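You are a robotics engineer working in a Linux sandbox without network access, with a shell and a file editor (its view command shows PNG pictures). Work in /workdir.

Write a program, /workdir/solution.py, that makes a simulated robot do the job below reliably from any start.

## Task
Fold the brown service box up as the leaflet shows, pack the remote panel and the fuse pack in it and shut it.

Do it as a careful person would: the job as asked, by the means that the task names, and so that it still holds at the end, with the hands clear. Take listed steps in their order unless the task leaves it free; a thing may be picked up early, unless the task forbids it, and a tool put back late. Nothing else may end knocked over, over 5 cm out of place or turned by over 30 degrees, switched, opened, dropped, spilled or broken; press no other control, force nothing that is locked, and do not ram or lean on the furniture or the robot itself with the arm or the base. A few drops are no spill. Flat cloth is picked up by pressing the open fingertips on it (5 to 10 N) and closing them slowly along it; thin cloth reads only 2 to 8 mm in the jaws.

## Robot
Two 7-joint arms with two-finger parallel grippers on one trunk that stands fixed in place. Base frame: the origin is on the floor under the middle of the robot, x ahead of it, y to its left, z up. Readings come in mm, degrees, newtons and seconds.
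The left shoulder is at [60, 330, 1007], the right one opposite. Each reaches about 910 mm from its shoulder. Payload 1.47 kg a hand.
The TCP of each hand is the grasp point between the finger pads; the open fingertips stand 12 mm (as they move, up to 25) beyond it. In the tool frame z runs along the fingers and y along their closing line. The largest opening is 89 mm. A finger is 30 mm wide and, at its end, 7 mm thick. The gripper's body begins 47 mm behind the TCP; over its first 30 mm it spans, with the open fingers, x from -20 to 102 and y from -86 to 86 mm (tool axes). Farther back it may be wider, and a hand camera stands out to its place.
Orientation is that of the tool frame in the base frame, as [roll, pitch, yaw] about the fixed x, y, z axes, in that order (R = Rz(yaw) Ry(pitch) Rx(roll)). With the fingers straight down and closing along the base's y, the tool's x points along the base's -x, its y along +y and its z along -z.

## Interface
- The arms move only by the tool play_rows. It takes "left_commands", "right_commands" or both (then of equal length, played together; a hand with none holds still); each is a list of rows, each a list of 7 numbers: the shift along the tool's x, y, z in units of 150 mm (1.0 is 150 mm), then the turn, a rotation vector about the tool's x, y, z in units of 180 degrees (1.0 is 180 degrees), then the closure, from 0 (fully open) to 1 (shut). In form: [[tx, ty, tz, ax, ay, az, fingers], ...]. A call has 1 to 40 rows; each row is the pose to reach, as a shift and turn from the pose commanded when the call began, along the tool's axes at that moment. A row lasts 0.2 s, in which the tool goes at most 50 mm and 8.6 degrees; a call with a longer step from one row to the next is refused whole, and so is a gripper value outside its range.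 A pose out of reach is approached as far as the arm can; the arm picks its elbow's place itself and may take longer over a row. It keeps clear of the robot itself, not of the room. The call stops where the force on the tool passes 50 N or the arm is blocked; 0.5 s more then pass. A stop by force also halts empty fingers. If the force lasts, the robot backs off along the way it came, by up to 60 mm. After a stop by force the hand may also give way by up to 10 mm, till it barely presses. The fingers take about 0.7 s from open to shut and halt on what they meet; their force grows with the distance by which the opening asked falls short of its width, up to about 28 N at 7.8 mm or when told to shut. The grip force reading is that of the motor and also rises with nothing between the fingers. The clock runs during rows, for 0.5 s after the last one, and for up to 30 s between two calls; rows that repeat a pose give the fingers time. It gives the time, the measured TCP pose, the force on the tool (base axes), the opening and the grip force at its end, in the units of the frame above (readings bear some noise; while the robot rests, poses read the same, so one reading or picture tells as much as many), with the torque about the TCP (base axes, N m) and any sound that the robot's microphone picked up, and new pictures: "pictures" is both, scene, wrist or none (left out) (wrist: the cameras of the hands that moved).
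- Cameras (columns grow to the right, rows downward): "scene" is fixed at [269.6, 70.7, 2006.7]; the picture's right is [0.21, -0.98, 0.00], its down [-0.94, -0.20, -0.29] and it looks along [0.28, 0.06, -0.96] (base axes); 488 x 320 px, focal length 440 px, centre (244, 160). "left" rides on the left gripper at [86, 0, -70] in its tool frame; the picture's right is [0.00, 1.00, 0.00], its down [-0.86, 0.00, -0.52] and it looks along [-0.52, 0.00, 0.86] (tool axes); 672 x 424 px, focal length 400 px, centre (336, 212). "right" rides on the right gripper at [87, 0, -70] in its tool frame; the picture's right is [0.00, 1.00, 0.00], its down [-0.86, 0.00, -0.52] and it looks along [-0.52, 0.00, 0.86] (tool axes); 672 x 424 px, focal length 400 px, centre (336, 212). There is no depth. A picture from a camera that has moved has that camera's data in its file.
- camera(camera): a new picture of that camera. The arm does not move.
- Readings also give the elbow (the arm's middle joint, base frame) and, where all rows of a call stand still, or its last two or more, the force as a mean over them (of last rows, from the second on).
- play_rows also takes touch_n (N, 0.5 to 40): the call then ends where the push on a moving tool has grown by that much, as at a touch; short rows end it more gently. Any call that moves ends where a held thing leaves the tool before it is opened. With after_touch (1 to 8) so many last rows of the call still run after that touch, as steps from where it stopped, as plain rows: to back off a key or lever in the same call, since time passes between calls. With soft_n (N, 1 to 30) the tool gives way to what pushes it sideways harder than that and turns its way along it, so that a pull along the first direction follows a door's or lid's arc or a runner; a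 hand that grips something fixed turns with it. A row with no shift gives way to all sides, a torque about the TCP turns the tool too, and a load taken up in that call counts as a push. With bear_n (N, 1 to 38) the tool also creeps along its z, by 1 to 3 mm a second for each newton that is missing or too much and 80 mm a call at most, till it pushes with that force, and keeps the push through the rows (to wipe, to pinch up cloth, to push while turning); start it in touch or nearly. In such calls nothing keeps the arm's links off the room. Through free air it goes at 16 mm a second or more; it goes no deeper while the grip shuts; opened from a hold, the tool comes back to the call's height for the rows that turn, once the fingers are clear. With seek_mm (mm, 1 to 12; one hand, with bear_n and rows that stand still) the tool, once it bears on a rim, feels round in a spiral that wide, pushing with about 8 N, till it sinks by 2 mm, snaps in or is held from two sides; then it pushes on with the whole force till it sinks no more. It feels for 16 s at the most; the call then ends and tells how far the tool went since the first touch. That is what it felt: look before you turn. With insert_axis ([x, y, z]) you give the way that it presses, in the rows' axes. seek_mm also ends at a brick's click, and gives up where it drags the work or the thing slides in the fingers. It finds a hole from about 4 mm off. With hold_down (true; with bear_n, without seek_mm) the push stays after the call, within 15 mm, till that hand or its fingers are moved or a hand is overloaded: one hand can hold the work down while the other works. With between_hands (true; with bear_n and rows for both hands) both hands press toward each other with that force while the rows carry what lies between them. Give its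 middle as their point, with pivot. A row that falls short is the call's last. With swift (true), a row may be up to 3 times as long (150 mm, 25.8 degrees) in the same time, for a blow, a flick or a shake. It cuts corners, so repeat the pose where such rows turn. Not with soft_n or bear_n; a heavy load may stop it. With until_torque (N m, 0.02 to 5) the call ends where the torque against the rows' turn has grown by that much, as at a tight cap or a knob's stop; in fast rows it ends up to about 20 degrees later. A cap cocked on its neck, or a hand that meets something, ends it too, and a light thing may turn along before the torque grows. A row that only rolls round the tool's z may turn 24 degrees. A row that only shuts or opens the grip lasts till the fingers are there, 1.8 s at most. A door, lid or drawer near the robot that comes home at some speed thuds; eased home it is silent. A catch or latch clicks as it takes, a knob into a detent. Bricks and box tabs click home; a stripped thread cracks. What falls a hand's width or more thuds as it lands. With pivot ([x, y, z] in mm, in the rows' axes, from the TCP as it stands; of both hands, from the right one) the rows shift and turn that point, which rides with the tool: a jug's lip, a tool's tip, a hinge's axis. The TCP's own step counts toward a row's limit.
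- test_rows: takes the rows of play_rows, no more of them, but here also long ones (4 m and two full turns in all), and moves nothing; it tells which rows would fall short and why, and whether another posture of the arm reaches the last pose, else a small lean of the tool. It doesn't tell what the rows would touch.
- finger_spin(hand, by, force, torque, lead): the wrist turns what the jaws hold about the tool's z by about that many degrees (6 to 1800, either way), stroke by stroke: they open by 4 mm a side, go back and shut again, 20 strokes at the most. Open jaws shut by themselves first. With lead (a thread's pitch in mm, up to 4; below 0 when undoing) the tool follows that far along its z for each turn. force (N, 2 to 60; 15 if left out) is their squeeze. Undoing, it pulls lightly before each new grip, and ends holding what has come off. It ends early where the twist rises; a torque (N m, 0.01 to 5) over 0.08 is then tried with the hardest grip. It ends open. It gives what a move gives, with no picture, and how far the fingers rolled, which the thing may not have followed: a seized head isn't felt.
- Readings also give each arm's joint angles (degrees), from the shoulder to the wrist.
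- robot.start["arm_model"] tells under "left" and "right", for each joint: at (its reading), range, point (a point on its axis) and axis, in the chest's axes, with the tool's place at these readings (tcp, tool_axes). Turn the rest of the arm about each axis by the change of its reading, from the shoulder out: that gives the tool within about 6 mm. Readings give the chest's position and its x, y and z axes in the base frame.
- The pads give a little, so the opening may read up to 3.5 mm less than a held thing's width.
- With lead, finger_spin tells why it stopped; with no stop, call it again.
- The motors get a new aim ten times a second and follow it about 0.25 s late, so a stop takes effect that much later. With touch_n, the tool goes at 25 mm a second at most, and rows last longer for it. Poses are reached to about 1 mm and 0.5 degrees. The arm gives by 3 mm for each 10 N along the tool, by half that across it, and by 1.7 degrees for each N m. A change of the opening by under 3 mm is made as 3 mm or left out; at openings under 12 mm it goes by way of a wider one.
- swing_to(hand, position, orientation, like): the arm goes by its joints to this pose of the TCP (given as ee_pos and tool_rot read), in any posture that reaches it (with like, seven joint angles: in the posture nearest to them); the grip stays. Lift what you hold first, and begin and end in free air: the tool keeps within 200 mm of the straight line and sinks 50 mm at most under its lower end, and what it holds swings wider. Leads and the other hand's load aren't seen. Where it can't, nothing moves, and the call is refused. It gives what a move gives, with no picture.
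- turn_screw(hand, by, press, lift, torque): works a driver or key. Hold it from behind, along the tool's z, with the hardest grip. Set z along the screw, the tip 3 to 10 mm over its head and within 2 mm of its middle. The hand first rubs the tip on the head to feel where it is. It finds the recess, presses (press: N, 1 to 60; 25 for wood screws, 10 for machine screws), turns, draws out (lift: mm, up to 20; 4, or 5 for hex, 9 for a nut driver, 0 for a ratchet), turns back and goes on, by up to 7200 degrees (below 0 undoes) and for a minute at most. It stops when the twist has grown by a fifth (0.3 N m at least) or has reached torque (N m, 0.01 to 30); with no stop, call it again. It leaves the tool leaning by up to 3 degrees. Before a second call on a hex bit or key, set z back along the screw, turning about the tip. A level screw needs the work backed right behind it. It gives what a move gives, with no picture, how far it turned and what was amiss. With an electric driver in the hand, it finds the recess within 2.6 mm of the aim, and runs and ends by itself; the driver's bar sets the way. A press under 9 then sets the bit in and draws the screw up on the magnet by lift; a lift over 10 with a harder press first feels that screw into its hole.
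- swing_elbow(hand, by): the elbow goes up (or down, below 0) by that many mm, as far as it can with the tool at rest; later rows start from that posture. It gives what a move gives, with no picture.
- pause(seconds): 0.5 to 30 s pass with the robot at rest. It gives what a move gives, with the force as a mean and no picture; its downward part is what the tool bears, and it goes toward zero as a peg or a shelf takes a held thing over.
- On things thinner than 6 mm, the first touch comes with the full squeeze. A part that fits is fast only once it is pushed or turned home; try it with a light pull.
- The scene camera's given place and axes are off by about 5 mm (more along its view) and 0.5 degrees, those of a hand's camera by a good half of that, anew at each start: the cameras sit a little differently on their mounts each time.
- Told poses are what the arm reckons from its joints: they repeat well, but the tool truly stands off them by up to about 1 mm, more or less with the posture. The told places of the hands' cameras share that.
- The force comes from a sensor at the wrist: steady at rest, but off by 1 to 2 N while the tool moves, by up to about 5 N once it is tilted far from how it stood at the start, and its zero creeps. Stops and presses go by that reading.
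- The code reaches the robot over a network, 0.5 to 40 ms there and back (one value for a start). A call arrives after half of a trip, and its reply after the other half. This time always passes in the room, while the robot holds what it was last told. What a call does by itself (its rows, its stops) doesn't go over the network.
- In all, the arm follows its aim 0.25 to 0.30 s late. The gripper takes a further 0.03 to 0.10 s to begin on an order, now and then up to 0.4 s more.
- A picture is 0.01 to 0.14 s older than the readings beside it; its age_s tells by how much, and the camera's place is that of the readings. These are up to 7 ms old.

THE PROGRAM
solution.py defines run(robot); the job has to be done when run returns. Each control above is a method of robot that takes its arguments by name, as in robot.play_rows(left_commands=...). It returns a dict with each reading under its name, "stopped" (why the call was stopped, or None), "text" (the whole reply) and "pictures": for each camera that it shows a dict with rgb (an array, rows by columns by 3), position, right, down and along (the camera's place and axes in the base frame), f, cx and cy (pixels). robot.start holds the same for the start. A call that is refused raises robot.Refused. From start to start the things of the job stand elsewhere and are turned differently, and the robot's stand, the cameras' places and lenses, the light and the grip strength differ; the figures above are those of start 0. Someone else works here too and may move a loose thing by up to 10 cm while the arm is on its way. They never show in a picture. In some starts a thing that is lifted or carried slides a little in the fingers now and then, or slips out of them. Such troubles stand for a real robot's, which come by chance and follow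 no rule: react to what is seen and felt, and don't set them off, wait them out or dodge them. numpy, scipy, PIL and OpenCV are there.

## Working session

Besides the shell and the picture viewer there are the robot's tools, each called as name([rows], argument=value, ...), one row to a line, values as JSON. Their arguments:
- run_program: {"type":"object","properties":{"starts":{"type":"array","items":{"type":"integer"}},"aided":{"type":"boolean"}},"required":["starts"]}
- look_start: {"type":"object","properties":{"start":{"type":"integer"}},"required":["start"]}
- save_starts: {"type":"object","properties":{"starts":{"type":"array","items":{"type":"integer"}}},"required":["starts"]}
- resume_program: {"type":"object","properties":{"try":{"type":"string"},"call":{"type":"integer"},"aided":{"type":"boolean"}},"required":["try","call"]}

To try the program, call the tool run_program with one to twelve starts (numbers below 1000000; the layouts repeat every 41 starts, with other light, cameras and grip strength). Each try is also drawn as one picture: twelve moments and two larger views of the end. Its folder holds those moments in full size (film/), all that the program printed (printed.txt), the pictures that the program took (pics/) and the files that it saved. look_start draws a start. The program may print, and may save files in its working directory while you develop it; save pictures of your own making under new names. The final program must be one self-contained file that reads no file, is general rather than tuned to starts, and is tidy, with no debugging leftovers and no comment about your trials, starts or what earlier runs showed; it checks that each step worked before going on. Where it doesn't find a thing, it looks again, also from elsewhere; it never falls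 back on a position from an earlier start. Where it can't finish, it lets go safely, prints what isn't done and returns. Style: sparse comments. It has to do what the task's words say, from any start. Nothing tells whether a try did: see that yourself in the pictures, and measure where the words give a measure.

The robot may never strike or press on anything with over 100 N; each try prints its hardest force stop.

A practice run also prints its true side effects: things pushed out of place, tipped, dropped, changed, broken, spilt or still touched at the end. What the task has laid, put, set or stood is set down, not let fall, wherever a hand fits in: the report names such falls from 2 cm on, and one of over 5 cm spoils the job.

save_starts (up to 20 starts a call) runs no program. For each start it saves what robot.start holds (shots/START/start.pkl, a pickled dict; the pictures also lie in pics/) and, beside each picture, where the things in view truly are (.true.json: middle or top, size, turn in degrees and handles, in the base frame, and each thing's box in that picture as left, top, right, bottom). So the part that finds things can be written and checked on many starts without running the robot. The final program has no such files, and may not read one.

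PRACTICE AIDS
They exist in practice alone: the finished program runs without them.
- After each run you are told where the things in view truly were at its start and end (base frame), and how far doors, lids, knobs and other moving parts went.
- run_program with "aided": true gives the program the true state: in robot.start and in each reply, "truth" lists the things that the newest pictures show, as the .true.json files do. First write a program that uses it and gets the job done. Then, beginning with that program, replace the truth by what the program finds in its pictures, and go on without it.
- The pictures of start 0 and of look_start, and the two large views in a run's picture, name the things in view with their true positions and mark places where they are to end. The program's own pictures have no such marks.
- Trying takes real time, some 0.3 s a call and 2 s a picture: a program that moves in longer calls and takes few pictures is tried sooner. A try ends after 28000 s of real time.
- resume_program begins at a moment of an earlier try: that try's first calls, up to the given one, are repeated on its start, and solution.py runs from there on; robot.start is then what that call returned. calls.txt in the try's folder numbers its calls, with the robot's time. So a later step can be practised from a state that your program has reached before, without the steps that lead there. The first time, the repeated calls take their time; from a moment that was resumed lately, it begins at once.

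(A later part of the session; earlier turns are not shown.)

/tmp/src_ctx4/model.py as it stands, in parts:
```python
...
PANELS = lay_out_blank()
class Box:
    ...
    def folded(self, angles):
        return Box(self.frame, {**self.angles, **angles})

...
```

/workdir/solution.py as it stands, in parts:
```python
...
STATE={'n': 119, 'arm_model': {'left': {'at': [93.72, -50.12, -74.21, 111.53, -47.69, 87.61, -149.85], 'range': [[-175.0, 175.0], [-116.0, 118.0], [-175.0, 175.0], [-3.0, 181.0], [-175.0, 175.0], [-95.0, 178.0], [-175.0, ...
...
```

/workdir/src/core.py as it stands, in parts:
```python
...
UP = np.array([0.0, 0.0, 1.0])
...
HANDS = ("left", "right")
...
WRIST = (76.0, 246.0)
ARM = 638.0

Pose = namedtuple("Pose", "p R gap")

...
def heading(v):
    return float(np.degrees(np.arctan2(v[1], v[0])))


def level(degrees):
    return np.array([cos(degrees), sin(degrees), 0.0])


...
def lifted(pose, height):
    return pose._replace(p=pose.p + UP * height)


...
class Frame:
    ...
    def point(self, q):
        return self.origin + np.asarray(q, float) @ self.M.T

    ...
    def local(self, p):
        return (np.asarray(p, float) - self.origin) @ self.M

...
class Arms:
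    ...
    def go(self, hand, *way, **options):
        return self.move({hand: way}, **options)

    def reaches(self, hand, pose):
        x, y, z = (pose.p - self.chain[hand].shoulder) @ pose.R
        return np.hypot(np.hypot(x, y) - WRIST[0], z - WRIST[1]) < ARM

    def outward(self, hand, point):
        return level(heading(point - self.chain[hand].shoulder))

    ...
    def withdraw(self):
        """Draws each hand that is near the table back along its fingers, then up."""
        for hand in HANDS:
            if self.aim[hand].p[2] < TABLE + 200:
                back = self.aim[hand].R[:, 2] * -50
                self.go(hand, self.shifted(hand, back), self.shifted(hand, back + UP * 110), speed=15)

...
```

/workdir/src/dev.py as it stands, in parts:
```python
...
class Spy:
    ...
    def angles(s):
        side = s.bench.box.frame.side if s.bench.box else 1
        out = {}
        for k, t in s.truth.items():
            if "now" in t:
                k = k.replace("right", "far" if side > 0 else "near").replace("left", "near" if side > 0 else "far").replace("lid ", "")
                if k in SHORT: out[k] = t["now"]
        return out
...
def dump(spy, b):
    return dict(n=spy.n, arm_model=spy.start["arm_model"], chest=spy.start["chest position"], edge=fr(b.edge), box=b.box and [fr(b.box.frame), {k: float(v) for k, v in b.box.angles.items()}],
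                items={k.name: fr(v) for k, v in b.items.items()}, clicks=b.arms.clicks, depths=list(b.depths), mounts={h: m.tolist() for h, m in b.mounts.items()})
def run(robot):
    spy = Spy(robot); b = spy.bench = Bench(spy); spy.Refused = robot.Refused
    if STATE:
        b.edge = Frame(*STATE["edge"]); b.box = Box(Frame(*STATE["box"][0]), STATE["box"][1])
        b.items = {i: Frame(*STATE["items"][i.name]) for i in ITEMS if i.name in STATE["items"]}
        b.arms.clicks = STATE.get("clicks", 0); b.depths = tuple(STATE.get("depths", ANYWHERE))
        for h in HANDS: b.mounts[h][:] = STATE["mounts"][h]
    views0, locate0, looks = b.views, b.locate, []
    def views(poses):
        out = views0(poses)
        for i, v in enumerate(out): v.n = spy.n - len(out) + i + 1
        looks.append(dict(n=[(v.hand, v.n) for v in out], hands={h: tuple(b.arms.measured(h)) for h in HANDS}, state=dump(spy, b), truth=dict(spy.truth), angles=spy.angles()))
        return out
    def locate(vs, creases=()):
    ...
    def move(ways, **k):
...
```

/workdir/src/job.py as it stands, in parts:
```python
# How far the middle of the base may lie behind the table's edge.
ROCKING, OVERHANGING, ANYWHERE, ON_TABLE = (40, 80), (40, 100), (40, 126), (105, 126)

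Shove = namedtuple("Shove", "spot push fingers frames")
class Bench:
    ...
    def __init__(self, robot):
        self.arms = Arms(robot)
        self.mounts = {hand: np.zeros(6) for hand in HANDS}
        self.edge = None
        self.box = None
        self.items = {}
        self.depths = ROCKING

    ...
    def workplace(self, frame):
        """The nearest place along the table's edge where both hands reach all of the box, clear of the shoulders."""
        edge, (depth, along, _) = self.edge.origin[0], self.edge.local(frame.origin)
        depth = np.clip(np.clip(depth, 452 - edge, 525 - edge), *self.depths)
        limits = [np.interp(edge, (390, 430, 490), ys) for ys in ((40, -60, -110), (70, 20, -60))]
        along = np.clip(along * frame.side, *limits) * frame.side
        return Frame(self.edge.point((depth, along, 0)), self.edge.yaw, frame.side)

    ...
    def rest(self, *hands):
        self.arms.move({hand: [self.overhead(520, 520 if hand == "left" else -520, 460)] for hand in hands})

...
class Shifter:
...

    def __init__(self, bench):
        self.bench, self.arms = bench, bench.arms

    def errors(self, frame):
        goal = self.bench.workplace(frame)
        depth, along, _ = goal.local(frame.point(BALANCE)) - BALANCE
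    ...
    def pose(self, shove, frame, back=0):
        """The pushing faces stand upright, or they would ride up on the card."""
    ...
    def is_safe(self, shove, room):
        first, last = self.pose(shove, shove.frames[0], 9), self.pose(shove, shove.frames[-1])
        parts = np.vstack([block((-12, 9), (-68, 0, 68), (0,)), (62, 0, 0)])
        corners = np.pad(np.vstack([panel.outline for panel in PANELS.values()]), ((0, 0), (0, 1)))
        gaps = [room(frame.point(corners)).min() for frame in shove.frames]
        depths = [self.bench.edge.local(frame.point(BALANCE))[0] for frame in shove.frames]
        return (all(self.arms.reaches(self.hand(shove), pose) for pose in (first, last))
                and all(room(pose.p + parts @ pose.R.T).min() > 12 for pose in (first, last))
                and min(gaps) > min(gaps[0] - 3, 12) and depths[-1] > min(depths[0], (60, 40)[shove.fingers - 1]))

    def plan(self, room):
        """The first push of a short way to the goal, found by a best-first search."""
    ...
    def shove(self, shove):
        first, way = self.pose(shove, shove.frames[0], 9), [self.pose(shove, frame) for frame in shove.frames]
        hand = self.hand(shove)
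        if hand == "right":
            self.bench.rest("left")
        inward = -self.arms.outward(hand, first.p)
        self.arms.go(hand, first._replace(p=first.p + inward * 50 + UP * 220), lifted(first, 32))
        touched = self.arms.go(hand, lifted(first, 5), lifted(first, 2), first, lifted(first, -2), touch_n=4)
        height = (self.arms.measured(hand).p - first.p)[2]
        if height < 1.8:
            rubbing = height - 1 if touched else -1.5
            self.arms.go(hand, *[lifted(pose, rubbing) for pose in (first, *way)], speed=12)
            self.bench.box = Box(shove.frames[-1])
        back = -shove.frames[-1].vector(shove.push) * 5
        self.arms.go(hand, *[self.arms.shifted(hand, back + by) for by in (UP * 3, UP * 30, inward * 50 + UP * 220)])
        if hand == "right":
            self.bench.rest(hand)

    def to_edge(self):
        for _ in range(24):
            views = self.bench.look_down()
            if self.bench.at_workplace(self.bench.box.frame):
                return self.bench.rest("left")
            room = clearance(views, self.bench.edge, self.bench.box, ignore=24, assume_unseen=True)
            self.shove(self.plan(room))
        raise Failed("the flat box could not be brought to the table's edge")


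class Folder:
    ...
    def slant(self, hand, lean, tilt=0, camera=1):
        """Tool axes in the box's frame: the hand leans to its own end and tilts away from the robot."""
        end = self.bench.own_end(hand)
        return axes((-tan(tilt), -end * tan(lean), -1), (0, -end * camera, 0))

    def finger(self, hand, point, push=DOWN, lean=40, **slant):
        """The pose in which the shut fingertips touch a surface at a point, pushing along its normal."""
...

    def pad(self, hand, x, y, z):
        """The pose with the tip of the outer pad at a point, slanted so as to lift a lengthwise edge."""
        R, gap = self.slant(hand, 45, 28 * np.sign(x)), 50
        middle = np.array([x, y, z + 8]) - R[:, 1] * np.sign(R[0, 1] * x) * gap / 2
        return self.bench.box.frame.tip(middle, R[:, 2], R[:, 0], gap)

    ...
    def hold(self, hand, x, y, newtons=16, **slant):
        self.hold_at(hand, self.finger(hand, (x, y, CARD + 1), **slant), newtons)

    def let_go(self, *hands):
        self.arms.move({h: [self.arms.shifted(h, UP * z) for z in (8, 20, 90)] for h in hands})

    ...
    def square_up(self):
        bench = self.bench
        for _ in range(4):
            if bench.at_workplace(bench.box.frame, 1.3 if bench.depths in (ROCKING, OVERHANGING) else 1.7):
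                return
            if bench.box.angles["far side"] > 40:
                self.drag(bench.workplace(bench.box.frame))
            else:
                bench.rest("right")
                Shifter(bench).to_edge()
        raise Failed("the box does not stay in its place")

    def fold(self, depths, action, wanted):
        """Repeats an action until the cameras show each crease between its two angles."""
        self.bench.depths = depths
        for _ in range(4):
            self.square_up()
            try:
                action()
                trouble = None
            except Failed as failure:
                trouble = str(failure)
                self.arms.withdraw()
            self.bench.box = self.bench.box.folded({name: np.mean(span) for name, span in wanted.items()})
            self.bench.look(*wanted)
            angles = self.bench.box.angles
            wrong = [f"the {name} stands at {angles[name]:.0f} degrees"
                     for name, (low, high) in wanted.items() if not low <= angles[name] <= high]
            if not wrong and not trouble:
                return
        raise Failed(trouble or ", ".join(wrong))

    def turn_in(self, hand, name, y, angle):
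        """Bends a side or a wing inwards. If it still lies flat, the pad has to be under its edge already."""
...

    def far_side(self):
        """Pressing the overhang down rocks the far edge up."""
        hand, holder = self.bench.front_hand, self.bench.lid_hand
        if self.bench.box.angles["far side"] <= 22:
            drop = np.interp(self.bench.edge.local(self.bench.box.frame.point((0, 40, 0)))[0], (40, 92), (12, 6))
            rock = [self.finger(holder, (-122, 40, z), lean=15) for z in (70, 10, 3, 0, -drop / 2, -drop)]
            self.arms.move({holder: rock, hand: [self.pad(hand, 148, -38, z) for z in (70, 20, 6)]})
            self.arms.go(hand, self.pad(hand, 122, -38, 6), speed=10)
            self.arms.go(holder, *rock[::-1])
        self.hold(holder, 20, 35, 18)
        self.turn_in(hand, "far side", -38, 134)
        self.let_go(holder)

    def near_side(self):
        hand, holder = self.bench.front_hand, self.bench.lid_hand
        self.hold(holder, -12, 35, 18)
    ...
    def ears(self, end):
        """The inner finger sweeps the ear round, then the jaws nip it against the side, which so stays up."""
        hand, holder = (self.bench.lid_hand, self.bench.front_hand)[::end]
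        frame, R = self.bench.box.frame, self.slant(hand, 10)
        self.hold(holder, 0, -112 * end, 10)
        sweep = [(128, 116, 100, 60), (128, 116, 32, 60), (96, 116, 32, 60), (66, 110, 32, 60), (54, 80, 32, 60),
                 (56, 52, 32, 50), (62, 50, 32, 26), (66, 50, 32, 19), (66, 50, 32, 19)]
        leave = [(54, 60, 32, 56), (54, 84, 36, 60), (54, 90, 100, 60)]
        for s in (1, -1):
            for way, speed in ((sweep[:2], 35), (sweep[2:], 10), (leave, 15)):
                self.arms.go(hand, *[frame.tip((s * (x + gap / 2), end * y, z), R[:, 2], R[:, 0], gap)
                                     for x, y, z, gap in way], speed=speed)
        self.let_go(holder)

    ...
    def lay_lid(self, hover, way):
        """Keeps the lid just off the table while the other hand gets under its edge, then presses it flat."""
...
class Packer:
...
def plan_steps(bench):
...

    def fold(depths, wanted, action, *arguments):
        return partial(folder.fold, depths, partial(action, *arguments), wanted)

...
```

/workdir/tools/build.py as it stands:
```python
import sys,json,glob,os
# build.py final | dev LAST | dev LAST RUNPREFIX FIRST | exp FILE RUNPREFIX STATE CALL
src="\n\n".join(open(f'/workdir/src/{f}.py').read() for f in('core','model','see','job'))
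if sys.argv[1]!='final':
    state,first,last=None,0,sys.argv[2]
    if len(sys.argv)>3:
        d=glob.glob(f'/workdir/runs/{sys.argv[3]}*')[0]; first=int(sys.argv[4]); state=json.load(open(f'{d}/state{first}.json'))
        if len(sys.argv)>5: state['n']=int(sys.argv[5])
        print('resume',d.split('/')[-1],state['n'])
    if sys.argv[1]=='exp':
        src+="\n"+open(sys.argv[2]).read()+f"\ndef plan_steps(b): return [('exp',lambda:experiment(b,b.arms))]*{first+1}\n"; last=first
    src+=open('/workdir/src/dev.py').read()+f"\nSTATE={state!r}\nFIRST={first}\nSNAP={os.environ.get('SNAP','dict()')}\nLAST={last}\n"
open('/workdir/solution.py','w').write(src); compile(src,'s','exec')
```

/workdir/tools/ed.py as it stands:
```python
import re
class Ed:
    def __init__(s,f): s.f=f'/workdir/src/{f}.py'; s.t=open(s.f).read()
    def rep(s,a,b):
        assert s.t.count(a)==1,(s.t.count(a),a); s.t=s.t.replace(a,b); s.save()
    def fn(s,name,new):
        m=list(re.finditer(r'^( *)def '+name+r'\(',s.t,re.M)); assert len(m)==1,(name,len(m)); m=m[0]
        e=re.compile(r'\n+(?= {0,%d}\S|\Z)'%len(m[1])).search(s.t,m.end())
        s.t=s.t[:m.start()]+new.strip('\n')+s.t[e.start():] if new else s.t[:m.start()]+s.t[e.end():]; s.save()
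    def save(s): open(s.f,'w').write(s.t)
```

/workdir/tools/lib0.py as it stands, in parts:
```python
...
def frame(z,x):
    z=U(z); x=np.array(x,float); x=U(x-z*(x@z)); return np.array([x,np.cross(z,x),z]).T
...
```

```bash
cd /workdir/tools && python3 - <<'E'
from ed import Ed
j=Ed('job')
j.rep('''# How far the middle of the base may lie behind the table's edge.
ROCKING, OVERHANGING, ANYWHERE, ON_TABLE = (40, 80), (40, 100), (40, 126), (105, 126)
''','''# Where the middle of the base may lie: between two depths behind the table's edge, and if possible beyond an x.
Zone = namedtuple("Zone", "shallowest deepest nearest")
ROCKING, OVERHANGING = Zone(40, 80, 385), Zone(40, 100, 452)
ANYWHERE, ON_TABLE = Zone(40, 126, 452), Zone(105, 165, 485)
''')
j.rep("self.depths = ROCKING","self.zone = ROCKING")
j.rep("        depth = np.clip(np.clip(depth, 452 - edge, 525 - edge), *self.depths)\n",
"""        depth = np.clip(depth, self.zone.nearest - edge, 525 - edge)
        depth = np.clip(depth, self.zone.shallowest, self.zone.deepest)
""")
j.rep("1.3 if bench.depths in","1.3 if bench.zone in")
j.rep("def fold(self, depths, action, wanted)","def fold(self, zone, action, wanted)")
j.rep("self.bench.depths = depths","self.bench.zone = zone")
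j.rep("""    def fold(depths, wanted, action, *arguments):
        return partial(folder.fold, depths,""","""    def fold(zone, wanted, action, *arguments):
        return partial(folder.fold, zone,""")
j.rep('''    def pad(self, hand, x, y, z):''','''    def pad(self, hand, x, y, z, gap=50):''')
j.rep("R, gap = self.slant(hand, 45, 28 * np.sign(x)), 50","R = self.slant(hand, 45, 28 * np.sign(x))")
j.fn('far_side','''
    def far_side(self):
        """Pressing the overhang down rocks the far edge up."""
        hand, holder = self.bench.front_hand, self.bench.lid_hand
        if self.bench.box.angles["far side"] <= 22:
            depth = self.bench.edge.local(self.bench.box.frame.point((0, 40, 0)))[0]
            drop = 1.5 + 39 * (122 - depth) / (131 + depth)
            rock = [self.finger(holder, (-122, 40, z), lean=3) for z in (70, 10, 3, 0, -drop / 2, -drop)]
            self.arms.move({holder: rock, hand: [self.pad(hand, 148, -38, z, 76) for z in (70, 20, 6)]})
            self.arms.go(hand, self.pad(hand, 120, -38, 6, 76), speed=10)
            self.arms.move({holder: rock[::-1], hand: [self.pad(hand, 120, -38, 6, gap) for gap in [76] * 5 + [50]]})
        self.hold(holder, 20, 35, 18)
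        self.turn_in(hand, "far side", -38, 134)
        self.let_go(holder)
''')
j.rep("(128, 116, 100, 60), (128, 116, 32, 60), (96, 116, 32, 60), (66, 110, 32, 60)","(128, 116, 100, 60), (128, 116, 14, 60), (96, 116, 26, 60), (66, 110, 30, 60)")
j.rep('''        inward = -self.arms.outward(hand, first.p)
        self.arms.go(hand, first._replace(p=first.p + inward * 50 + UP * 220), lifted(first, 32))''',
'''        aloft = level(heading(self.arms.chain[hand].shoulder + (400, 0, 0) - first.p)) * 50 + UP * 220
        self.arms.go(hand, first._replace(p=first.p + aloft), lifted(first, 32))''')
j.rep("for by in (UP * 3, UP * 30, inward * 50 + UP * 220)","for by in (UP * 3, UP * 30, aloft)")
j.rep('''            self.shove(self.plan(room))
''','''            shove = self.plan(room)
            try:
                self.shove(shove)
            except Failed:
                self.barred.append(shove.frames[0].point(shove.spot))
                self.arms.withdraw()
                self.bench.rest(*HANDS)
''')
j.rep('''    def __init__(self, bench):
        self.bench, self.arms = bench, bench.arms

    def errors(self, frame):''','''    def __init__(self, bench):
        self.bench, self.arms = bench, bench.arms
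        self.barred = []

    def errors(self, frame):''')
j.rep('''        return (all(self.arms.reaches(self.hand(shove), pose) for pose in (first, last))
''','''        return (all(self.arms.reaches(self.hand(shove), pose) for pose in (first, last))
                and all(np.linalg.norm(shove.frames[0].point(shove.spot) - spot) > 25 for spot in self.barred)
''')
c=Ed('core')
c.rep("        return np.hypot(np.hypot(x, y) - WRIST[0], z - WRIST[1]) < ARM","        return pose.p[0] > TRUNK and np.hypot(np.hypot(x, y) - WRIST[0], z - WRIST[1]) < ARM")
c.rep("ARM = 638.0\n","ARM = 638.0\nTRUNK = 235.0\n")
d=Ed('dev')
d.rep("depths=list(b.depths)","zone=list(b.zone)")
d.rep('b.depths = tuple(STATE.get("depths", ANYWHERE))','b.zone = Zone(*STATE.get("zone", ANYWHERE))')
E
cd /workdir; grep -n "depths" src/*.py tools/*.py | cut -c1-150; python3 tools/dry.py; cat tools/plan.py | head -30
```

```text
src/job.py:1:# Where the middle of the base may lie: between two depths behind the table's edge, and if possible beyond an x.
src/job.py:200:        depths = [self.bench.edge.local(frame.point(BALANCE))[0] for frame in shove.frames]
src/job.py:204:                and min(gaps) > min(gaps[0] - 3, 12) and depths[-1] > min(depths[0], (60, 40)[shove.fingers - 1]))
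490 191 calls 391 s  step:reach/hands/table 0:500/375/412 1:575/413/-4 2:499/700/265 3:628/278/-2 4:488/399/269 5:613/47/3 6:460/53/4 7:568/54/4 8:627/54/4 9:476/85/4 10:453/422/252 11:516/27/4 12:617/17/-7 13:549/18/-7 14:549/49/-7 15:572/314/-1 16:519/51/9 17:389/379/278
325 191 calls 395 s  step:reach/hands/table 0:500/375/359 1:425/413/-4 2:439/580/268 3:537/243/-2 4:430/445/268 5:502/47/3 6:492/53/4 7:519/54/4 8:497/54/4 9:419/85/4 10:419/422/249 11:509/27/4 12:552/17/-7 13:549/18/-7 14:549/49/-7 15:551/360/-1 16:551/51/9 17:544/379/245
# offline test of the push planner on the saved starts (ideal pushes, scene picture for clearance)
import time,sys,pickle,json,glob
for _f in ('core','model','see','job'): exec(compile(open(f'/workdir/src/{_f}.py').read(),f'/workdir/src/{_f}.py','exec'))
class R: pass
C0=clearance
for n in map(int,sys.argv[1:] or range(41)):
    r=R(); r.start=pickle.load(open(f'/workdir/shots/{n}/start.pkl','rb')); b=Bench(r)
    T={t['name']:t for f in glob.glob(f'/workdir/shots/{n}/pics/*scene.true.json') for t in (lambda j:j if isinstance(j,list) else j['things'])(json.load(open(f)))}
    v=View('scene',r.start['pictures']['scene'],{h:b.arms.measured(h) for h in HANDS},np.zeros(6)); b.edge=find_edge([v]); t=T['brown service box']
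    if not b.edge: print(n,'no edge'); continue
    fl=abs(wrap(t['yaw']-b.edge.yaw))>90; b.box=Box(Frame(t['centre'],wrap(t['yaw']+180*fl),-1 if fl else 1))
    for k in('remote panel','fuse pack'):
        if 'box' in T.get(k,{}): l,u,r_,d=T[k]['box']; v.table[max(u-6,0):d+6,l-6:r_+6]=True
    g=np.dstack(np.meshgrid(np.arange(488),np.arange(320))).astype('f4'); v.table|=b.edge.local(v.ground(g))[...,0]<230
    room=C0([v],b.edge,b.box,ignore=24,assume_unseen=True); clearance=lambda *a,**k:room
    s=Shifter(b); b.look_down=lambda:[]; b.rest=lambda *a:None; seq=[]; e0=s.errors(b.box.frame); t0=time.time()
    def sh(x): seq.append(f"{x.fingers}({x.spot[0]:.0f},{x.spot[1]:.0f})"); b.box=Box(x.frames[-1])
    s.shove=sh
    try: s.to_edge(); ok='ok'
    except Failed: ok='FAIL'
    print(n,ok,f"edge {b.edge.origin[0]:.0f}/{b.edge.yaw:.0f} s{b.box.frame.side} err",*np.round(e0).astype(int),len(seq),f'{time.time()-t0:.0f}s',*(seq[:7] if ok!='ok' or len(seq)>5 else []))
    if ok!='ok':
        im=v.rgb[:,:,::-1].astype('u1').copy(); g=np.dstack(np.meshgrid(np.arange(488),np.arange(320))).astype('f4')
        d=np.array([room(row) for row in v.ground(g)]); im[(d>8)&(d<14)]=(0,0,255); cv2.imwrite(f'/tmp/f{n}.png',im[:,:400])
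```

```bash
cd /workdir/tools && python3 - <<'E'
from ed import Ed
j=Ed('job')
j.rep('''        aside = 150 * np.sign(510 - frame.origin[0]) if shut else max(470 - frame.origin[0], 0)
''','''        aside = 150 * np.sign(510 - frame.origin[0]) if shut else max(470 - frame.origin[0], 0)
        locked = [name for name in TRAY if self.box.angles["inner wall"] > 90 and name not in unsure]
        self.box = self.box.folded(dict.fromkeys(locked, 89.5))
''')
j.rep('name not in ("wall top", "inner wall")]','name not in ("wall top", "inner wall", *locked)]')
j.rep('''        way = [self.pad(hand, x * np.sign(PANELS[name].hinge[0]), 245, 6) for x in (138, 113, 113, 111, 108)]
        self.lay_lid(7, angle <= 22 and [lifted(way[0], 84), lifted(way[0], 24), *way])
''','''        way = [self.pad(hand, x * np.sign(PANELS[name].hinge[0]), 245, z) for x, z in (
            (122, 90), (138, 36), (138, 6), (113, 6), (113, 6), (111, 6), (108, 6))]
        self.lay_lid(7, way if angle <= 22 else [])
''')
m=Ed('model')
m.rep("GYRATION = 135.0\n",'GYRATION = 135.0\nTRAY = ("front wall", "far side", "near side", "far front ear", "near front ear")\n')
E
cd /workdir; python3 tools/dry.py | cut -c1-100; python3 tools/plan.py 2>&1 | awk '{printf "%s:%s/%s ", $1,$2,$10}'; python3 tools/build.py dev 99
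```

```text
490 191 calls 391 s  step:reach/hands/table 0:500/375/412 1:575/413/-4 2:499/700/265 3:628/278/-2 4:
325 191 calls 395 s  step:reach/hands/table 0:500/375/359 1:425/413/-4 2:439/580/268 3:537/243/-2 4:
0:ok/6 1:ok/3 2:ok/3 3:ok/3 4:ok/4 5:ok/3 6:ok/4 7:ok/2 8:ok/3 9:ok/5 10:ok/3 11:ok/4 12:ok/3 13:ok/2 14:ok/3 15:ok/3 16:ok/2 17:ok/4 18:ok/3 19:ok/3 20:ok/2 21:ok/3 22:ok/2 23:ok/4 24:ok/2 25:ok/2 26:ok/3 27:ok/3 28:ok/3 29:no/ 30:ok/4 31:ok/3 32:ok/3 33:ok/3 34:ok/3 35:ok/3 36:ok/2 37:no/ 38:ok/3 39:ok/3 40:ok/5 
```

run_program(starts=[66,65,52,44,70,55], aided=true)

```text
start 66: the program ran to its end; ended at 316 s after 146 calls; force stops 0; side effects: none; picture: runs/050_start66/film.png
truly, at the start (base frame, mm): brown service box middle [481.0, 146.0, 741.0], turned 159.0 degrees; remote panel middle [399.0, -289.0, 751.0], turned 166.0 degrees; brown service box inside top [481.0, 145.0, 743.0], turned 159.0 degrees; fuse pack middle [593.0, -302.0, 752.0], turned -133.0 degrees; brown service box lid flap middle [371.0, -137.0, 741.0], turned to 0.0 degrees (shut 90.0, open 0.0); brown service box left lid wing middle [494.0, -84.0, 741.0], turned to 0.0 degrees (shut 90.0, open 0.0); brown service box lid middle [406.0, -47.0, 741.0], turned to 0.0 degrees (shut 90.0, open 0.0); brown service box right side middle [382.0, 185.0, 741.0], turned to 0.0 degrees (shut 90.0, open 0.0); brown service box back wall middle [443.0, 47.0, 741.0], turned to -0.0 degrees (shut 90.0, open 0.0); brown service box right back ear middle [344.0, 86.0, 741.0], turned to 0.0 degrees (shut 90.0, open 0.0); brown service box front wall middle [520.0, 245.0, 741.0], turned to -0.0 degrees (shut 90.0, open 0.0); brown service box left side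 middle [580.0, 108.0, 741.0], turned to -0.0 degrees (shut 90.0, open 0.0); brown service box right front ear middle [421.0, 285.0, 741.0], turned to -0.0 degrees (shut 90.0, open 0.0); brown service box wall top middle [530.0, 271.0, 741.0], turned to -0.0 degrees (shut 90.0, open 0.0); brown service box left back ear middle [542.0, 9.0, 741.0], turned to 0.0 degrees (shut 90.0, open 0.0); brown service box right lid wing middle [316.0, -15.0, 741.0], turned to 0.0 degrees (shut 90.0, open 0.0)
truly, at the end (base frame, mm): brown service box middle [362.0, -49.0, 742.0], turned -179.0 degrees; brown service box inside top [362.0, -50.0, 743.0], turned -179.0 degrees; brown service box left front ear middle [466.0, 61.0, 742.0], turned to -0.1 degrees (shut 90.0, open 0.0); brown service box lid flap middle [367.0, -352.0, 742.0], turned to 0.0 degrees (shut 90.0, open 0.0); brown service box inner wall middle [359.0, 113.0, 742.0], turned to 0.0 degrees (shut 90.0, open 0.0); brown service box left lid wing middle [461.0, -257.0, 742.0], turned to 0.0 degrees (shut 90.0, open 0.0); brown service box wall top middle [359.0, 86.0, 742.0], turned to 0.0 degrees (shut 90.0, open 0.0); brown service box front wall middle [360.0, 58.0, 742.0], turned to 0.0 degrees (shut 90.0, open 0.0); brown service box lid middle [365.0, -256.0, 742.0], turned to -0.0 degrees (shut 90.0, open 0.0); brown service box left side middle [468.0, -47.0, 742.0], turned to 1.1 degrees (shut 90.0, open 0.0); brown service box right lid wing middle [270.0, -261.0, 741.0], turned to -0.7 degrees (shut 90.0, open 0.0); brown service box left back ear middle [470.0, -152.0, 742.0], turned to 0.0 degrees (shut 90.0, open 0.0); brown service box back wall middle [364.0, -155.0, 742.0], turned to 0.0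 degrees (shut 90.0, open 0.0); brown service box right front ear middle [254.0, 57.0, 741.0], turned to -0.1 degrees (shut 90.0, open 0.0); brown service box right side middle [256.0, -50.0, 741.0], turned to -1.5 degrees (shut 90.0, open 0.0); brown service box right back ear middle [258.0, -156.0, 741.0], turned to -0.0 degrees (shut 90.0, open 0.0)
truly, parts that move: brown service box lid flap turns from 90 (shut) to 0 (open) degrees: 0 at the start, 0 to 0 on the way, 0 at the end; brown service box left lid wing turns from 90 (shut) to 0 (open) degrees: 0 at the start, 0 to 0 on the way, 0 at the end; brown service box lid turns from 90 (shut) to 0 (open) degrees: 0 at the start, 0 to 0 on the way, -0 at the end; brown service box right side turns from 90 (shut) to 0 (open) degrees: 0 at the start, -2.1 to 0 on the way, -1.5 at the end; brown service box back wall turns from 90 (shut) to 0 (open) degrees: -0 at the start, -0 to 0.2 on the way, 0 at the end; brown service box right back ear turns from 90 (shut) to 0 (open) degrees: 0 at the start, 0 to 0 on the way, -0 at the end; brown service box front wall turns from 90 (shut) to 0 (open) degrees: -0 at the start, -0 to -0 on the way, 0 at the end; brown service box left side turns from 90 (shut) to 0 (open) degrees: -0 at the start, -0 to 2.6 on the way, 1.1 at the end
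FAILED raise the far side the far side stands at 3 degrees

start 65: the program ran to its end; ended at 558 s after 236 calls; force stops 0; side effects: none; picture: runs/050_start65/film.png
truly, at the start (base frame, mm): brown service box middle [457.0, 256.0, 741.0], turned 31.0 degrees; remote panel middle [581.0, -88.0, 751.0], turned -128.0 degrees; brown service box inside top [456.0, 257.0, 743.0], turned 31.0 degrees; fuse pack middle [652.0, 64.0, 752.0], turned -135.0 degrees; brown service box back wall middle [402.0, 346.0, 741.0], turned to -0.0 degrees (shut 90.0, open 0.0); brown service box right side middle [548.0, 311.0, 741.0], turned to -0.0 degrees (shut 90.0, open 0.0); brown service box right back ear middle [493.0, 401.0, 741.0], turned to 0.0 degrees (shut 90.0, open 0.0); brown service box lid middle [350.0, 433.0, 741.0], turned to -0.0 degrees (shut 90.0, open 0.0); brown service box left side middle [366.0, 201.0, 741.0], turned to 0.0 degrees (shut 90.0, open 0.0); brown service box left back ear middle [312.0, 291.0, 741.0], turned to 0.0 degrees (shut 90.0, open 0.0); brown service box right lid wing middle [430.0, 485.0, 741.0], turned to 0.0 degrees (shut 90.0, open 0.0); brown service box front wall middle [512.0, 165.0, 741.0], turned to -0.0 degrees (shut 90.0, open 0.0); brown service box right front ear middle [603.0, 219.0, 741.0], turned to -0.0 degrees (shut 90.0, open 0.0); brown service box wall top middle [527.0, 141.0, 741.0], turned to -0.0 degrees (shut 90.0, open 0.0); brown service box left lid wing middle [266.0, 386.0, 741.0], turned to 0.0 degrees (shut 90.0, open 0.0); brown service box inner wall middle [541.0, 117.0, 741.0], turned to 0.0 degrees (shut 90.0, open 0.0)
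truly, at the end (base frame, mm): brown service box middle [423.0, 74.0, 742.0], turned 7.0 degrees; remote panel middle [589.0, -240.0, 751.0], turned -80.0 degrees; brown service box inside top [422.0, 75.0, 743.0], turned 7.0 degrees; fuse pack middle [447.0, -255.0, 752.0], turned -79.0 degrees; brown service box inner wall middle [434.0, -17.0, 797.0], turned to 60.4 degrees (shut 90.0, open 0.0); brown service box wall top middle [436.0, -39.0, 783.0], turned to 42.9 degrees (shut 90.0, open 0.0); brown service box right front ear middle [494.0, 1.0, 774.0], turned to 84.2 degrees (shut 90.0, open 0.0); brown service box front wall middle [434.0, -23.0, 760.0], turned to 49.9 degrees (shut 90.0, open 0.0); brown service box left front ear middle [371.0, -15.0, 774.0], turned to 83.6 degrees (shut 90.0, open 0.0); brown service box lid flap middle [386.0, 375.0, 742.0], turned to 1.4 degrees (shut 90.0, open 0.0); brown service box lid middle [398.0, 279.0, 742.0], turned to -0.1 degrees (shut 90.0, open 0.0); brown service box right lid wing middle [492.0, 294.0, 742.0], turned to 0.1 degrees (shut 90.0, open 0.0); brown service box right side middle [511.0, 84.0, 765.0], turned to 71.1 degrees (shut 90.0, open 0.0); brown service box left side middle [334.0, 63.0, 765.0], turned to 71.6 degrees (shut 90.0, open 0.0); brown service box left lid wing middle [302.0, 271.0, 742.0], turned to 0.0 degrees (shut 90.0, open 0.0); brown service box right back ear middle [476.0, 161.0, 774.0], turned to 86.3 degrees (shut 90.0, open 0.0)
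truly, parts that move: brown service box back wall turns from 90 (shut) to 0 (open) degrees: -0 at the start, -2.2 to 2.5 on the way, 0.1 at the end; brown service box right side turns from 90 (shut) to 0 (open) degrees: -0 at the start, -0 to 121.9 on the way, 71.1 at the end; brown service box right back ear turns from 90 (shut) to 0 (open) degrees: 0 at the start, 0 to 161 on the way, 86.3 at the end; brown service box lid turns from 90 (shut) to 0 (open) degrees: -0 at the start, -1.8 to 1.8 on the way, -0.1 at the end; brown service box left side turns from 90 (shut) to 0 (open) degrees: 0 at the start, -4.7 to 135 on the way, 71.6 at the end; brown service box left back ear turns from 90 (shut) to 0 (open) degrees: 0 at the start, -1.4 to 162.8 on the way, 84.8 at the end; brown service box right lid wing turns from 90 (shut) to 0 (open) degrees: 0 at the start, 0 to 0.2 on the way, 0.1 at the end; brown service box front wall turns from 90 (shut) to 0 (open) degrees: -0 at the start, -0 to 90.5 on the way, 49.9 at the end
FAILED roll it over the ears the tabs did not click into their slots

start 52: the program ran to its end; ended at 824 s after 342 calls; force stops 0; side effects: none; picture: runs/050_start52/film.png
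truly, at the start (base frame, mm): brown service box middle [622.0, 152.0, 741.0], turned -3.0 degrees; remote panel middle [632.0, -161.0, 751.0], turned -147.0 degrees; brown service box inside top [622.0, 154.0, 743.0], turned -3.0 degrees; fuse pack middle [394.0, -151.0, 752.0], turned -96.0 degrees; brown service box left side middle [516.0, 158.0, 741.0], turned to -0.0 degrees (shut 90.0, open 0.0); brown service box left back ear middle [522.0, 264.0, 741.0], turned to 0.0 degrees (shut 90.0, open 0.0); brown service box left front ear middle [511.0, 51.0, 741.0], turned to -0.0 degrees (shut 90.0, open 0.0); brown service box left lid wing middle [538.0, 368.0, 741.0], turned to 0.0 degrees (shut 90.0, open 0.0); brown service box back wall middle [628.0, 259.0, 741.0], turned to -0.0 degrees (shut 90.0, open 0.0); brown service box inner wall middle [613.0, -9.0, 741.0], turned to 0.0 degrees (shut 90.0, open 0.0); brown service box wall top middle [615.0, 18.0, 741.0], turned to -0.0 degrees (shut 90.0, open 0.0); brown service box front wall middle [616.0, 46.0, 741.0], turned to -0.0 degrees (shut 90.0, open 0.0); brown service box lid middle [634.0, 359.0, 741.0], turned to 0.0 degrees (shut 90.0, open 0.0); brown service box right side middle [728.0, 147.0, 741.0], turned to -0.0 degrees (shut 90.0, open 0.0); brown service box right back ear middle [734.0, 252.0, 741.0], turned to 0.0 degrees (shut 90.0, open 0.0); brown service box lid flap middle [639.0, 456.0, 741.0], turned to 0.0 degrees (shut 90.0, open 0.0)
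truly, at the end (base frame, mm): brown service box wall top middle [483.0, -19.0, 791.0], turned to 81.2 degrees (shut 90.0, open 0.0); brown service box front wall middle [483.0, -22.0, 766.0], turned to 89.5 degrees (shut 90.0, open 0.0); brown service box inner wall middle [483.0, -15.0, 767.0], turned to 97.9 degrees (shut 90.0, open 0.0); brown service box lid flap middle [484.0, -11.0, 764.0], turned to 86.9 degrees (shut 90.0, open 0.0); brown service box right back ear middle [551.0, 132.0, 766.0], turned to 91.8 degrees (shut 90.0, open 0.0); brown service box right side middle [572.0, 52.0, 766.0], turned to 89.6 degrees (shut 90.0, open 0.0); brown service box right lid wing middle [568.0, 56.0, 768.0], turned to 87.9 degrees (shut 90.0, open 0.0); brown service box back wall middle [498.0, 141.0, 766.0], turned to 89.3 degrees (shut 90.0, open 0.0); brown service box lid middle [491.0, 65.0, 787.0], turned to 93.2 degrees (shut 90.0, open 0.0); brown service box left side middle [409.0, 67.0, 766.0], turned to 89.6 degrees (shut 90.0, open 0.0); box leaflet middle [872.0, 54.0, 873.0], turned -92.0 degrees
truly, parts that move: brown service box left side turns from 90 (shut) to 0 (open) degrees: -0 at the start, -2.9 to 135.7 on the way, 89.6 at the end; brown service box left back ear turns from 90 (shut) to 0 (open) degrees: 0 at the start, -2.2 to 159.3 on the way, 91.8 at the end; brown service box left front ear turns from 90 (shut) to 0 (open) degrees: -0 at the start, -2.2 to 163.5 on the way, 89.6 at the end; brown service box left lid wing turns from 90 (shut) to 0 (open) degrees: 0 at the start, 0 to 167.6 on the way, 87.9 at the end; brown service box back wall turns from 90 (shut) to 0 (open) degrees: -0 at the start, -0.4 to 90.5 on the way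, 89.3 at the end; brown service box inner wall turns from 90 (shut) to 0 (open) degrees: 0 at the start, 0 to 111 on the way, 97.9 at the end; brown service box wall top turns from 90 (shut) to 0 (open) degrees: -0 at the start, -0 to 97.9 on the way, 81.2 at the end; brown service box front wall turns from 90 (shut) to 0 (open) degrees: -0 at the start, -0 to 90.6 on the way, 89.5 at the end

start 44: the program ran to its end; ended at 762 s after 302 calls; force stops 0; side effects: none; picture: runs/050_start44/film.png
truly, at the start (base frame, mm): brown service box middle [613.0, 243.0, 741.0], turned 160.0 degrees; remote panel middle [488.0, -159.0, 751.0], turned -142.0 degrees; brown service box inside top [612.0, 241.0, 743.0], turned 160.0 degrees; fuse pack middle [631.0, -222.0, 752.0], turned -57.0 degrees; brown service box lid flap middle [507.0, -42.0, 741.0], turned to 0.0 degrees (shut 90.0, open 0.0); brown service box right back ear middle [476.0, 181.0, 741.0], turned to 0.0 degrees (shut 90.0, open 0.0); brown service box lid middle [540.0, 49.0, 741.0], turned to 0.0 degrees (shut 90.0, open 0.0); brown service box right side middle [513.0, 280.0, 741.0], turned to -0.0 degrees (shut 90.0, open 0.0); brown service box right lid wing middle [449.0, 79.0, 741.0], turned to 0.0 degrees (shut 90.0, open 0.0); brown service box left lid wing middle [629.0, 12.0, 741.0], turned to 0.0 degrees (shut 90.0, open 0.0); brown service box back wall middle [576.0, 143.0, 741.0], turned to -0.0 degrees (shut 90.0, open 0.0); brown service box right front ear middle [551.0, 381.0, 741.0], turned to -0.0 degrees (shut 90.0, open 0.0); brown service box front wall middle [650.0, 343.0, 741.0], turned to -0.0 degrees (shut 90.0, open 0.0); brown service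 box left back ear middle [675.0, 107.0, 741.0], turned to 0.0 degrees (shut 90.0, open 0.0); brown service box wall top middle [659.0, 369.0, 741.0], turned to -0.0 degrees (shut 90.0, open 0.0); brown service box inner wall middle [669.0, 394.0, 741.0], turned to 0.0 degrees (shut 90.0, open 0.0)
truly, at the end (base frame, mm): brown service box wall top middle [480.0, 22.0, 791.0], turned to 81.3 degrees (shut 90.0, open 0.0); brown service box front wall middle [480.0, 25.0, 766.0], turned to 89.5 degrees (shut 90.0, open 0.0); brown service box inner wall middle [480.0, 18.0, 767.0], turned to 97.7 degrees (shut 90.0, open 0.0); brown service box lid flap middle [480.0, 14.0, 764.0], turned to 86.4 degrees (shut 90.0, open 0.0); brown service box left side middle [564.0, -54.0, 766.0], turned to 89.5 degrees (shut 90.0, open 0.0); brown service box left lid wing middle [560.0, -58.0, 768.0], turned to 87.9 degrees (shut 90.0, open 0.0); brown service box back wall middle [484.0, -139.0, 766.0], turned to 88.8 degrees (shut 90.0, open 0.0); brown service box lid middle [482.0, -63.0, 787.0], turned to 93.6 degrees (shut 90.0, open 0.0); box leaflet middle [870.0, 79.0, 873.0], turned -87.0 degrees; brown service box right side middle [400.0, -59.0, 766.0], turned to 89.6 degrees (shut 90.0, open 0.0)
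truly, parts that move: brown service box lid flap turns from 90 (shut) to 0 (open) degrees: 0 at the start, 0 to 123.5 on the way, 86.4 at the end; brown service box right back ear turns from 90 (shut) to 0 (open) degrees: 0 at the start, -5.1 to 158.8 on the way, 89.5 at the end; brown service box lid turns from 90 (shut) to 0 (open) degrees: 0 at the start, -2.7 to 93.6 on the way, 93.6 at the end; brown service box right side turns from 90 (shut) to 0 (open) degrees: -0 at the start, -1.5 to 137.3 on the way, 89.6 at the end; brown service box right lid wing turns from 90 (shut) to 0 (open) degrees: 0 at the start, 0 to 168.6 on the way, 87.9 at the end; brown service box left lid wing turns from 90 (shut) to 0 (open) degrees: 0 at the start, 0 to 166.6 on the way, 87.9 at the end; brown service box back wall turns from 90 (shut) to 0 (open) degrees: -0 at the start, -0.2 to 90.5 on the way, 88.8 at the end; brown service box right front ear turns from 90 (shut) to 0 (open) degrees: -0 at the start, -5.1 to 159.8 on the way, 89.6 at the end

start 70: the program ran to its end; ended at 269 s after 130 calls; force stops 0; side effects: none; picture: runs/050_start70/film.png
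truly, at the start (base frame, mm): brown service box middle [587.0, 89.0, 741.0], turned -171.0 degrees; remote panel middle [529.0, -275.0, 751.0], turned 102.0 degrees; brown service box inside top [588.0, 88.0, 743.0], turned -171.0 degrees; fuse pack middle [875.0, -278.0, 752.0], turned -43.0 degrees; brown service box right lid wing middle [527.0, -134.0, 741.0], turned to 0.0 degrees (shut 90.0, open 0.0); brown service box lid flap middle [637.0, -210.0, 741.0], turned to 0.0 degrees (shut 90.0, open 0.0); brown service box right side middle [483.0, 72.0, 741.0], turned to -0.0 degrees (shut 90.0, open 0.0); brown service box lid middle [621.0, -115.0, 741.0], turned to 0.0 degrees (shut 90.0, open 0.0); brown service box right front ear middle [465.0, 178.0, 741.0], turned to -0.0 degrees (shut 90.0, open 0.0); brown service box right back ear middle [500.0, -32.0, 741.0], turned to 0.0 degrees (shut 90.0, open 0.0); brown service box front wall middle [570.0, 194.0, 741.0], turned to -0.0 degrees (shut 90.0, open 0.0); brown service box back wall middle [605.0, -16.0, 741.0], turned to -0.0 degrees (shut 90.0, open 0.0); brown service box wall top middle [565.0, 222.0, 741.0], turned to -0.0 degrees (shut 90.0, open 0.0); brown service box inner wall middle [561.0, 249.0, 741.0], turned to 0.0 degrees (shut 90.0, open 0.0); brown service box left lid wing middle [717.0, -103.0, 741.0], turned to 0.0 degrees (shut 90.0, open 0.0)
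truly, at the end (base frame, mm): brown service box middle [449.0, 17.0, 742.0], turned -179.0 degrees; remote panel middle [505.0, -459.0, 751.0], turned 73.0 degrees; brown service box inside top [449.0, 16.0, 743.0], turned -179.0 degrees; fuse pack middle [620.0, -550.0, 752.0], turned -112.0 degrees; brown service box inner wall middle [445.0, 179.0, 742.0], turned to 0.0 degrees (shut 90.0, open 0.0); brown service box lid flap middle [455.0, -286.0, 742.0], turned to -0.0 degrees (shut 90.0, open 0.0); brown service box wall top middle [446.0, 151.0, 742.0], turned to 0.0 degrees (shut 90.0, open 0.0); brown service box front wall middle [446.0, 124.0, 742.0], turned to 0.0 degrees (shut 90.0, open 0.0); brown service box lid middle [453.0, -190.0, 742.0], turned to 0.0 degrees (shut 90.0, open 0.0); brown service box left front ear middle [552.0, 127.0, 742.0], turned to 0.5 degrees (shut 90.0, open 0.0); brown service box left lid wing middle [549.0, -191.0, 742.0], turned to 0.0 degrees (shut 90.0, open 0.0); brown service box right lid wing middle [357.0, -195.0, 742.0], turned to 0.0 degrees (shut 90.0, open 0.0); brown service box right front ear middle [340.0, 123.0, 741.0], turned to -0.1 degrees (shut 90.0, open 0.0); brown service box back wall middle [451.0, -89.0, 742.0], turned to 0.0 degrees (shut 90.0, open 0.0); brown service box left side middle [555.0, 19.0, 742.0], turned to 0.0 degrees (shut 90.0, open 0.0); brown service box left back ear middle [557.0, -86.0, 742.0], turned to 0.4 degrees (shut 90.0, open 0.0)
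truly, parts that move: brown service box right lid wing turns from 90 (shut) to 0 (open) degrees: 0 at the start, 0 to 0 on the way, 0 at the end; brown service box lid flap turns from 90 (shut) to 0 (open) degrees: 0 at the start, -0.1 to 0 on the way, -0 at the end; brown service box right side turns from 90 (shut) to 0 (open) degrees: -0 at the start, -2.7 to -0 on the way, -1.4 at the end; brown service box lid turns from 90 (shut) to 0 (open) degrees: 0 at the start, -0.1 to 0 on the way, 0 at the end; brown service box right front ear turns from 90 (shut) to 0 (open) degrees: -0 at the start, -0.1 to -0 on the way, -0.1 at the end; brown service box right back ear turns from 90 (shut) to 0 (open) degrees: 0 at the start, 0 to 0 on the way, -0 at the end; brown service box front wall turns from 90 (shut) to 0 (open) degrees: -0 at the start, -0 to -0 on the way, 0 at the end; brown service box back wall turns from 90 (shut) to 0 (open) degrees: -0 at the start, -0 to 0.4 on the way, 0 at the end
FAILED raise the far side the far side stands at -1 degrees

start 55: the program ran to its end; ended at 762 s after 313 calls; force stops 0; side effects: none; picture: runs/050_start55/film.png
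truly, at the start (base frame, mm): brown service box middle [554.0, 414.0, 741.0], turned 15.0 degrees; remote panel middle [530.0, 4.0, 751.0], turned -49.0 degrees; brown service box inside top [554.0, 416.0, 743.0], turned 15.0 degrees; fuse pack middle [700.0, 125.0, 752.0], turned 176.0 degrees; brown service box left back ear middle [425.0, 490.0, 741.0], turned to 0.0 degrees (shut 90.0, open 0.0); brown service box left side middle [452.0, 387.0, 741.0], turned to -0.0 degrees (shut 90.0, open 0.0); brown service box back wall middle [528.0, 517.0, 741.0], turned to -0.0 degrees (shut 90.0, open 0.0); brown service box left lid wing middle [409.0, 594.0, 741.0], turned to 0.0 degrees (shut 90.0, open 0.0); brown service box lid middle [502.0, 615.0, 741.0], turned to 0.0 degrees (shut 90.0, open 0.0); brown service box right back ear middle [630.0, 543.0, 741.0], turned to 0.0 degrees (shut 90.0, open 0.0); brown service box left front ear middle [479.0, 283.0, 741.0], turned to -0.0 degrees (shut 90.0, open 0.0); brown service box lid flap middle [478.0, 708.0, 741.0], turned to 0.0 degrees (shut 90.0, open 0.0); brown service box right lid wing middle [594.0, 642.0, 741.0], turned to 0.0 degrees (shut 90.0, open 0.0); brown service box front wall middle [581.0, 311.0, 741.0], turned to -0.0 degrees (shut 90.0, open 0.0); brown service box right side middle [657.0, 441.0, 741.0], turned to -0.0 degrees (shut 90.0, open 0.0); brown service box wall top middle [588.0, 284.0, 741.0], turned to -0.0 degrees (shut 90.0, open 0.0)
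truly, at the end (base frame, mm): brown service box wall top middle [560.0, -74.0, 791.0], turned to 80.8 degrees (shut 90.0, open 0.0); brown service box front wall middle [560.0, -77.0, 766.0], turned to 89.5 degrees (shut 90.0, open 0.0); brown service box inner wall middle [560.0, -70.0, 767.0], turned to 98.2 degrees (shut 90.0, open 0.0); brown service box lid flap middle [559.0, -67.0, 766.0], turned to 88.9 degrees (shut 90.0, open 0.0); brown service box left lid wing middle [476.0, 1.0, 769.0], turned to 87.8 degrees (shut 90.0, open 0.0); brown service box left side middle [472.0, -2.0, 766.0], turned to 89.4 degrees (shut 90.0, open 0.0); brown service box lid middle [553.0, 9.0, 788.0], turned to 91.4 degrees (shut 90.0, open 0.0); brown service box back wall middle [547.0, 86.0, 766.0], turned to 90.4 degrees (shut 90.0, open 0.0); brown service box right side middle [635.0, 11.0, 766.0], turned to 89.4 degrees (shut 90.0, open 0.0)
truly, parts that move: brown service box left back ear turns from 90 (shut) to 0 (open) degrees: 0 at the start, -2.1 to 160.2 on the way, 91.3 at the end; brown service box left side turns from 90 (shut) to 0 (open) degrees: -0 at the start, -3.8 to 135.6 on the way, 89.4 at the end; brown service box back wall turns from 90 (shut) to 0 (open) degrees: -0 at the start, -0.4 to 90.5 on the way, 90.4 at the end; brown service box left lid wing turns from 90 (shut) to 0 (open) degrees: 0 at the start, 0 to 165.6 on the way, 87.8 at the end; brown service box lid turns from 90 (shut) to 0 (open) degrees: 0 at the start, -0.7 to 91.4 on the way, 91.4 at the end; brown service box right back ear turns from 90 (shut) to 0 (open) degrees: 0 at the start, 0 to 163.1 on the way, 92.6 at the end; brown service box left front ear turns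 from 90 (shut) to 0 (open) degrees: -0 at the start, -2.1 to 162.6 on the way, 89.6 at the end; brown service box lid flap turns from 90 (shut) to 0 (open) degrees: 0 at the start, 0 to 124.8 on the way, 88.9 at the end
```

```bash
cd /workdir && tools/sum 050
```

```text
050_start44 1:2set/2.0pick 3:3push 5:3looks 6:2looks,drag 10:3nip 11:q0.84 12:q0.82 13:2looks,drag 14:q0.77 15:2set/2.0pick | END bw=86/89 lid=89/94 flap=67/86 Fw=80/88 Nw=97/88
050_start52 1:2set/2.0pick 2:q0.51 3:6push 5:3looks 6:2looks,drag 7:2looks,drag 10:5nip,LEFT THE TOOL 11:q0.8 13:2looks,drag,q0.83 14:q0.79 15:2set/3.3pick | END bw=88/89 lid=87/93 flap=68/87 Fw=80/88 Nw=85/88
050_start55 1:2set/2.0pick 2:q0.84 3:3push 5:3looks 10:2looks,5nip,LEFT THE TOOL,F35 13:2looks,drag 15:2set/3.0pick | END bw=90/90 lid=86/91 flap=71/89 Fw=85/88 Nw=80/88
050_start65 1:2set/2.0pick 3:2push 5:2looks 6:2looks,drag 7:2looks,drag 9:F33 10:4looks,29nip,LEFT THE TOOL,F36 | FAIL@10 <run_path>.Failed: the tabs did not click into their slots 
050_start66 1:2set/2.0pick 3:3push 5:8looks | FAIL@5 <run_path>.Failed: the far side stands at 3 degrees 
050_start70 1:2set/2.0pick 3:3push,LEFT THE TOOL 5:4looks | FAIL@5 <run_path>.Failed: the far side stands at -1 degrees 
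```

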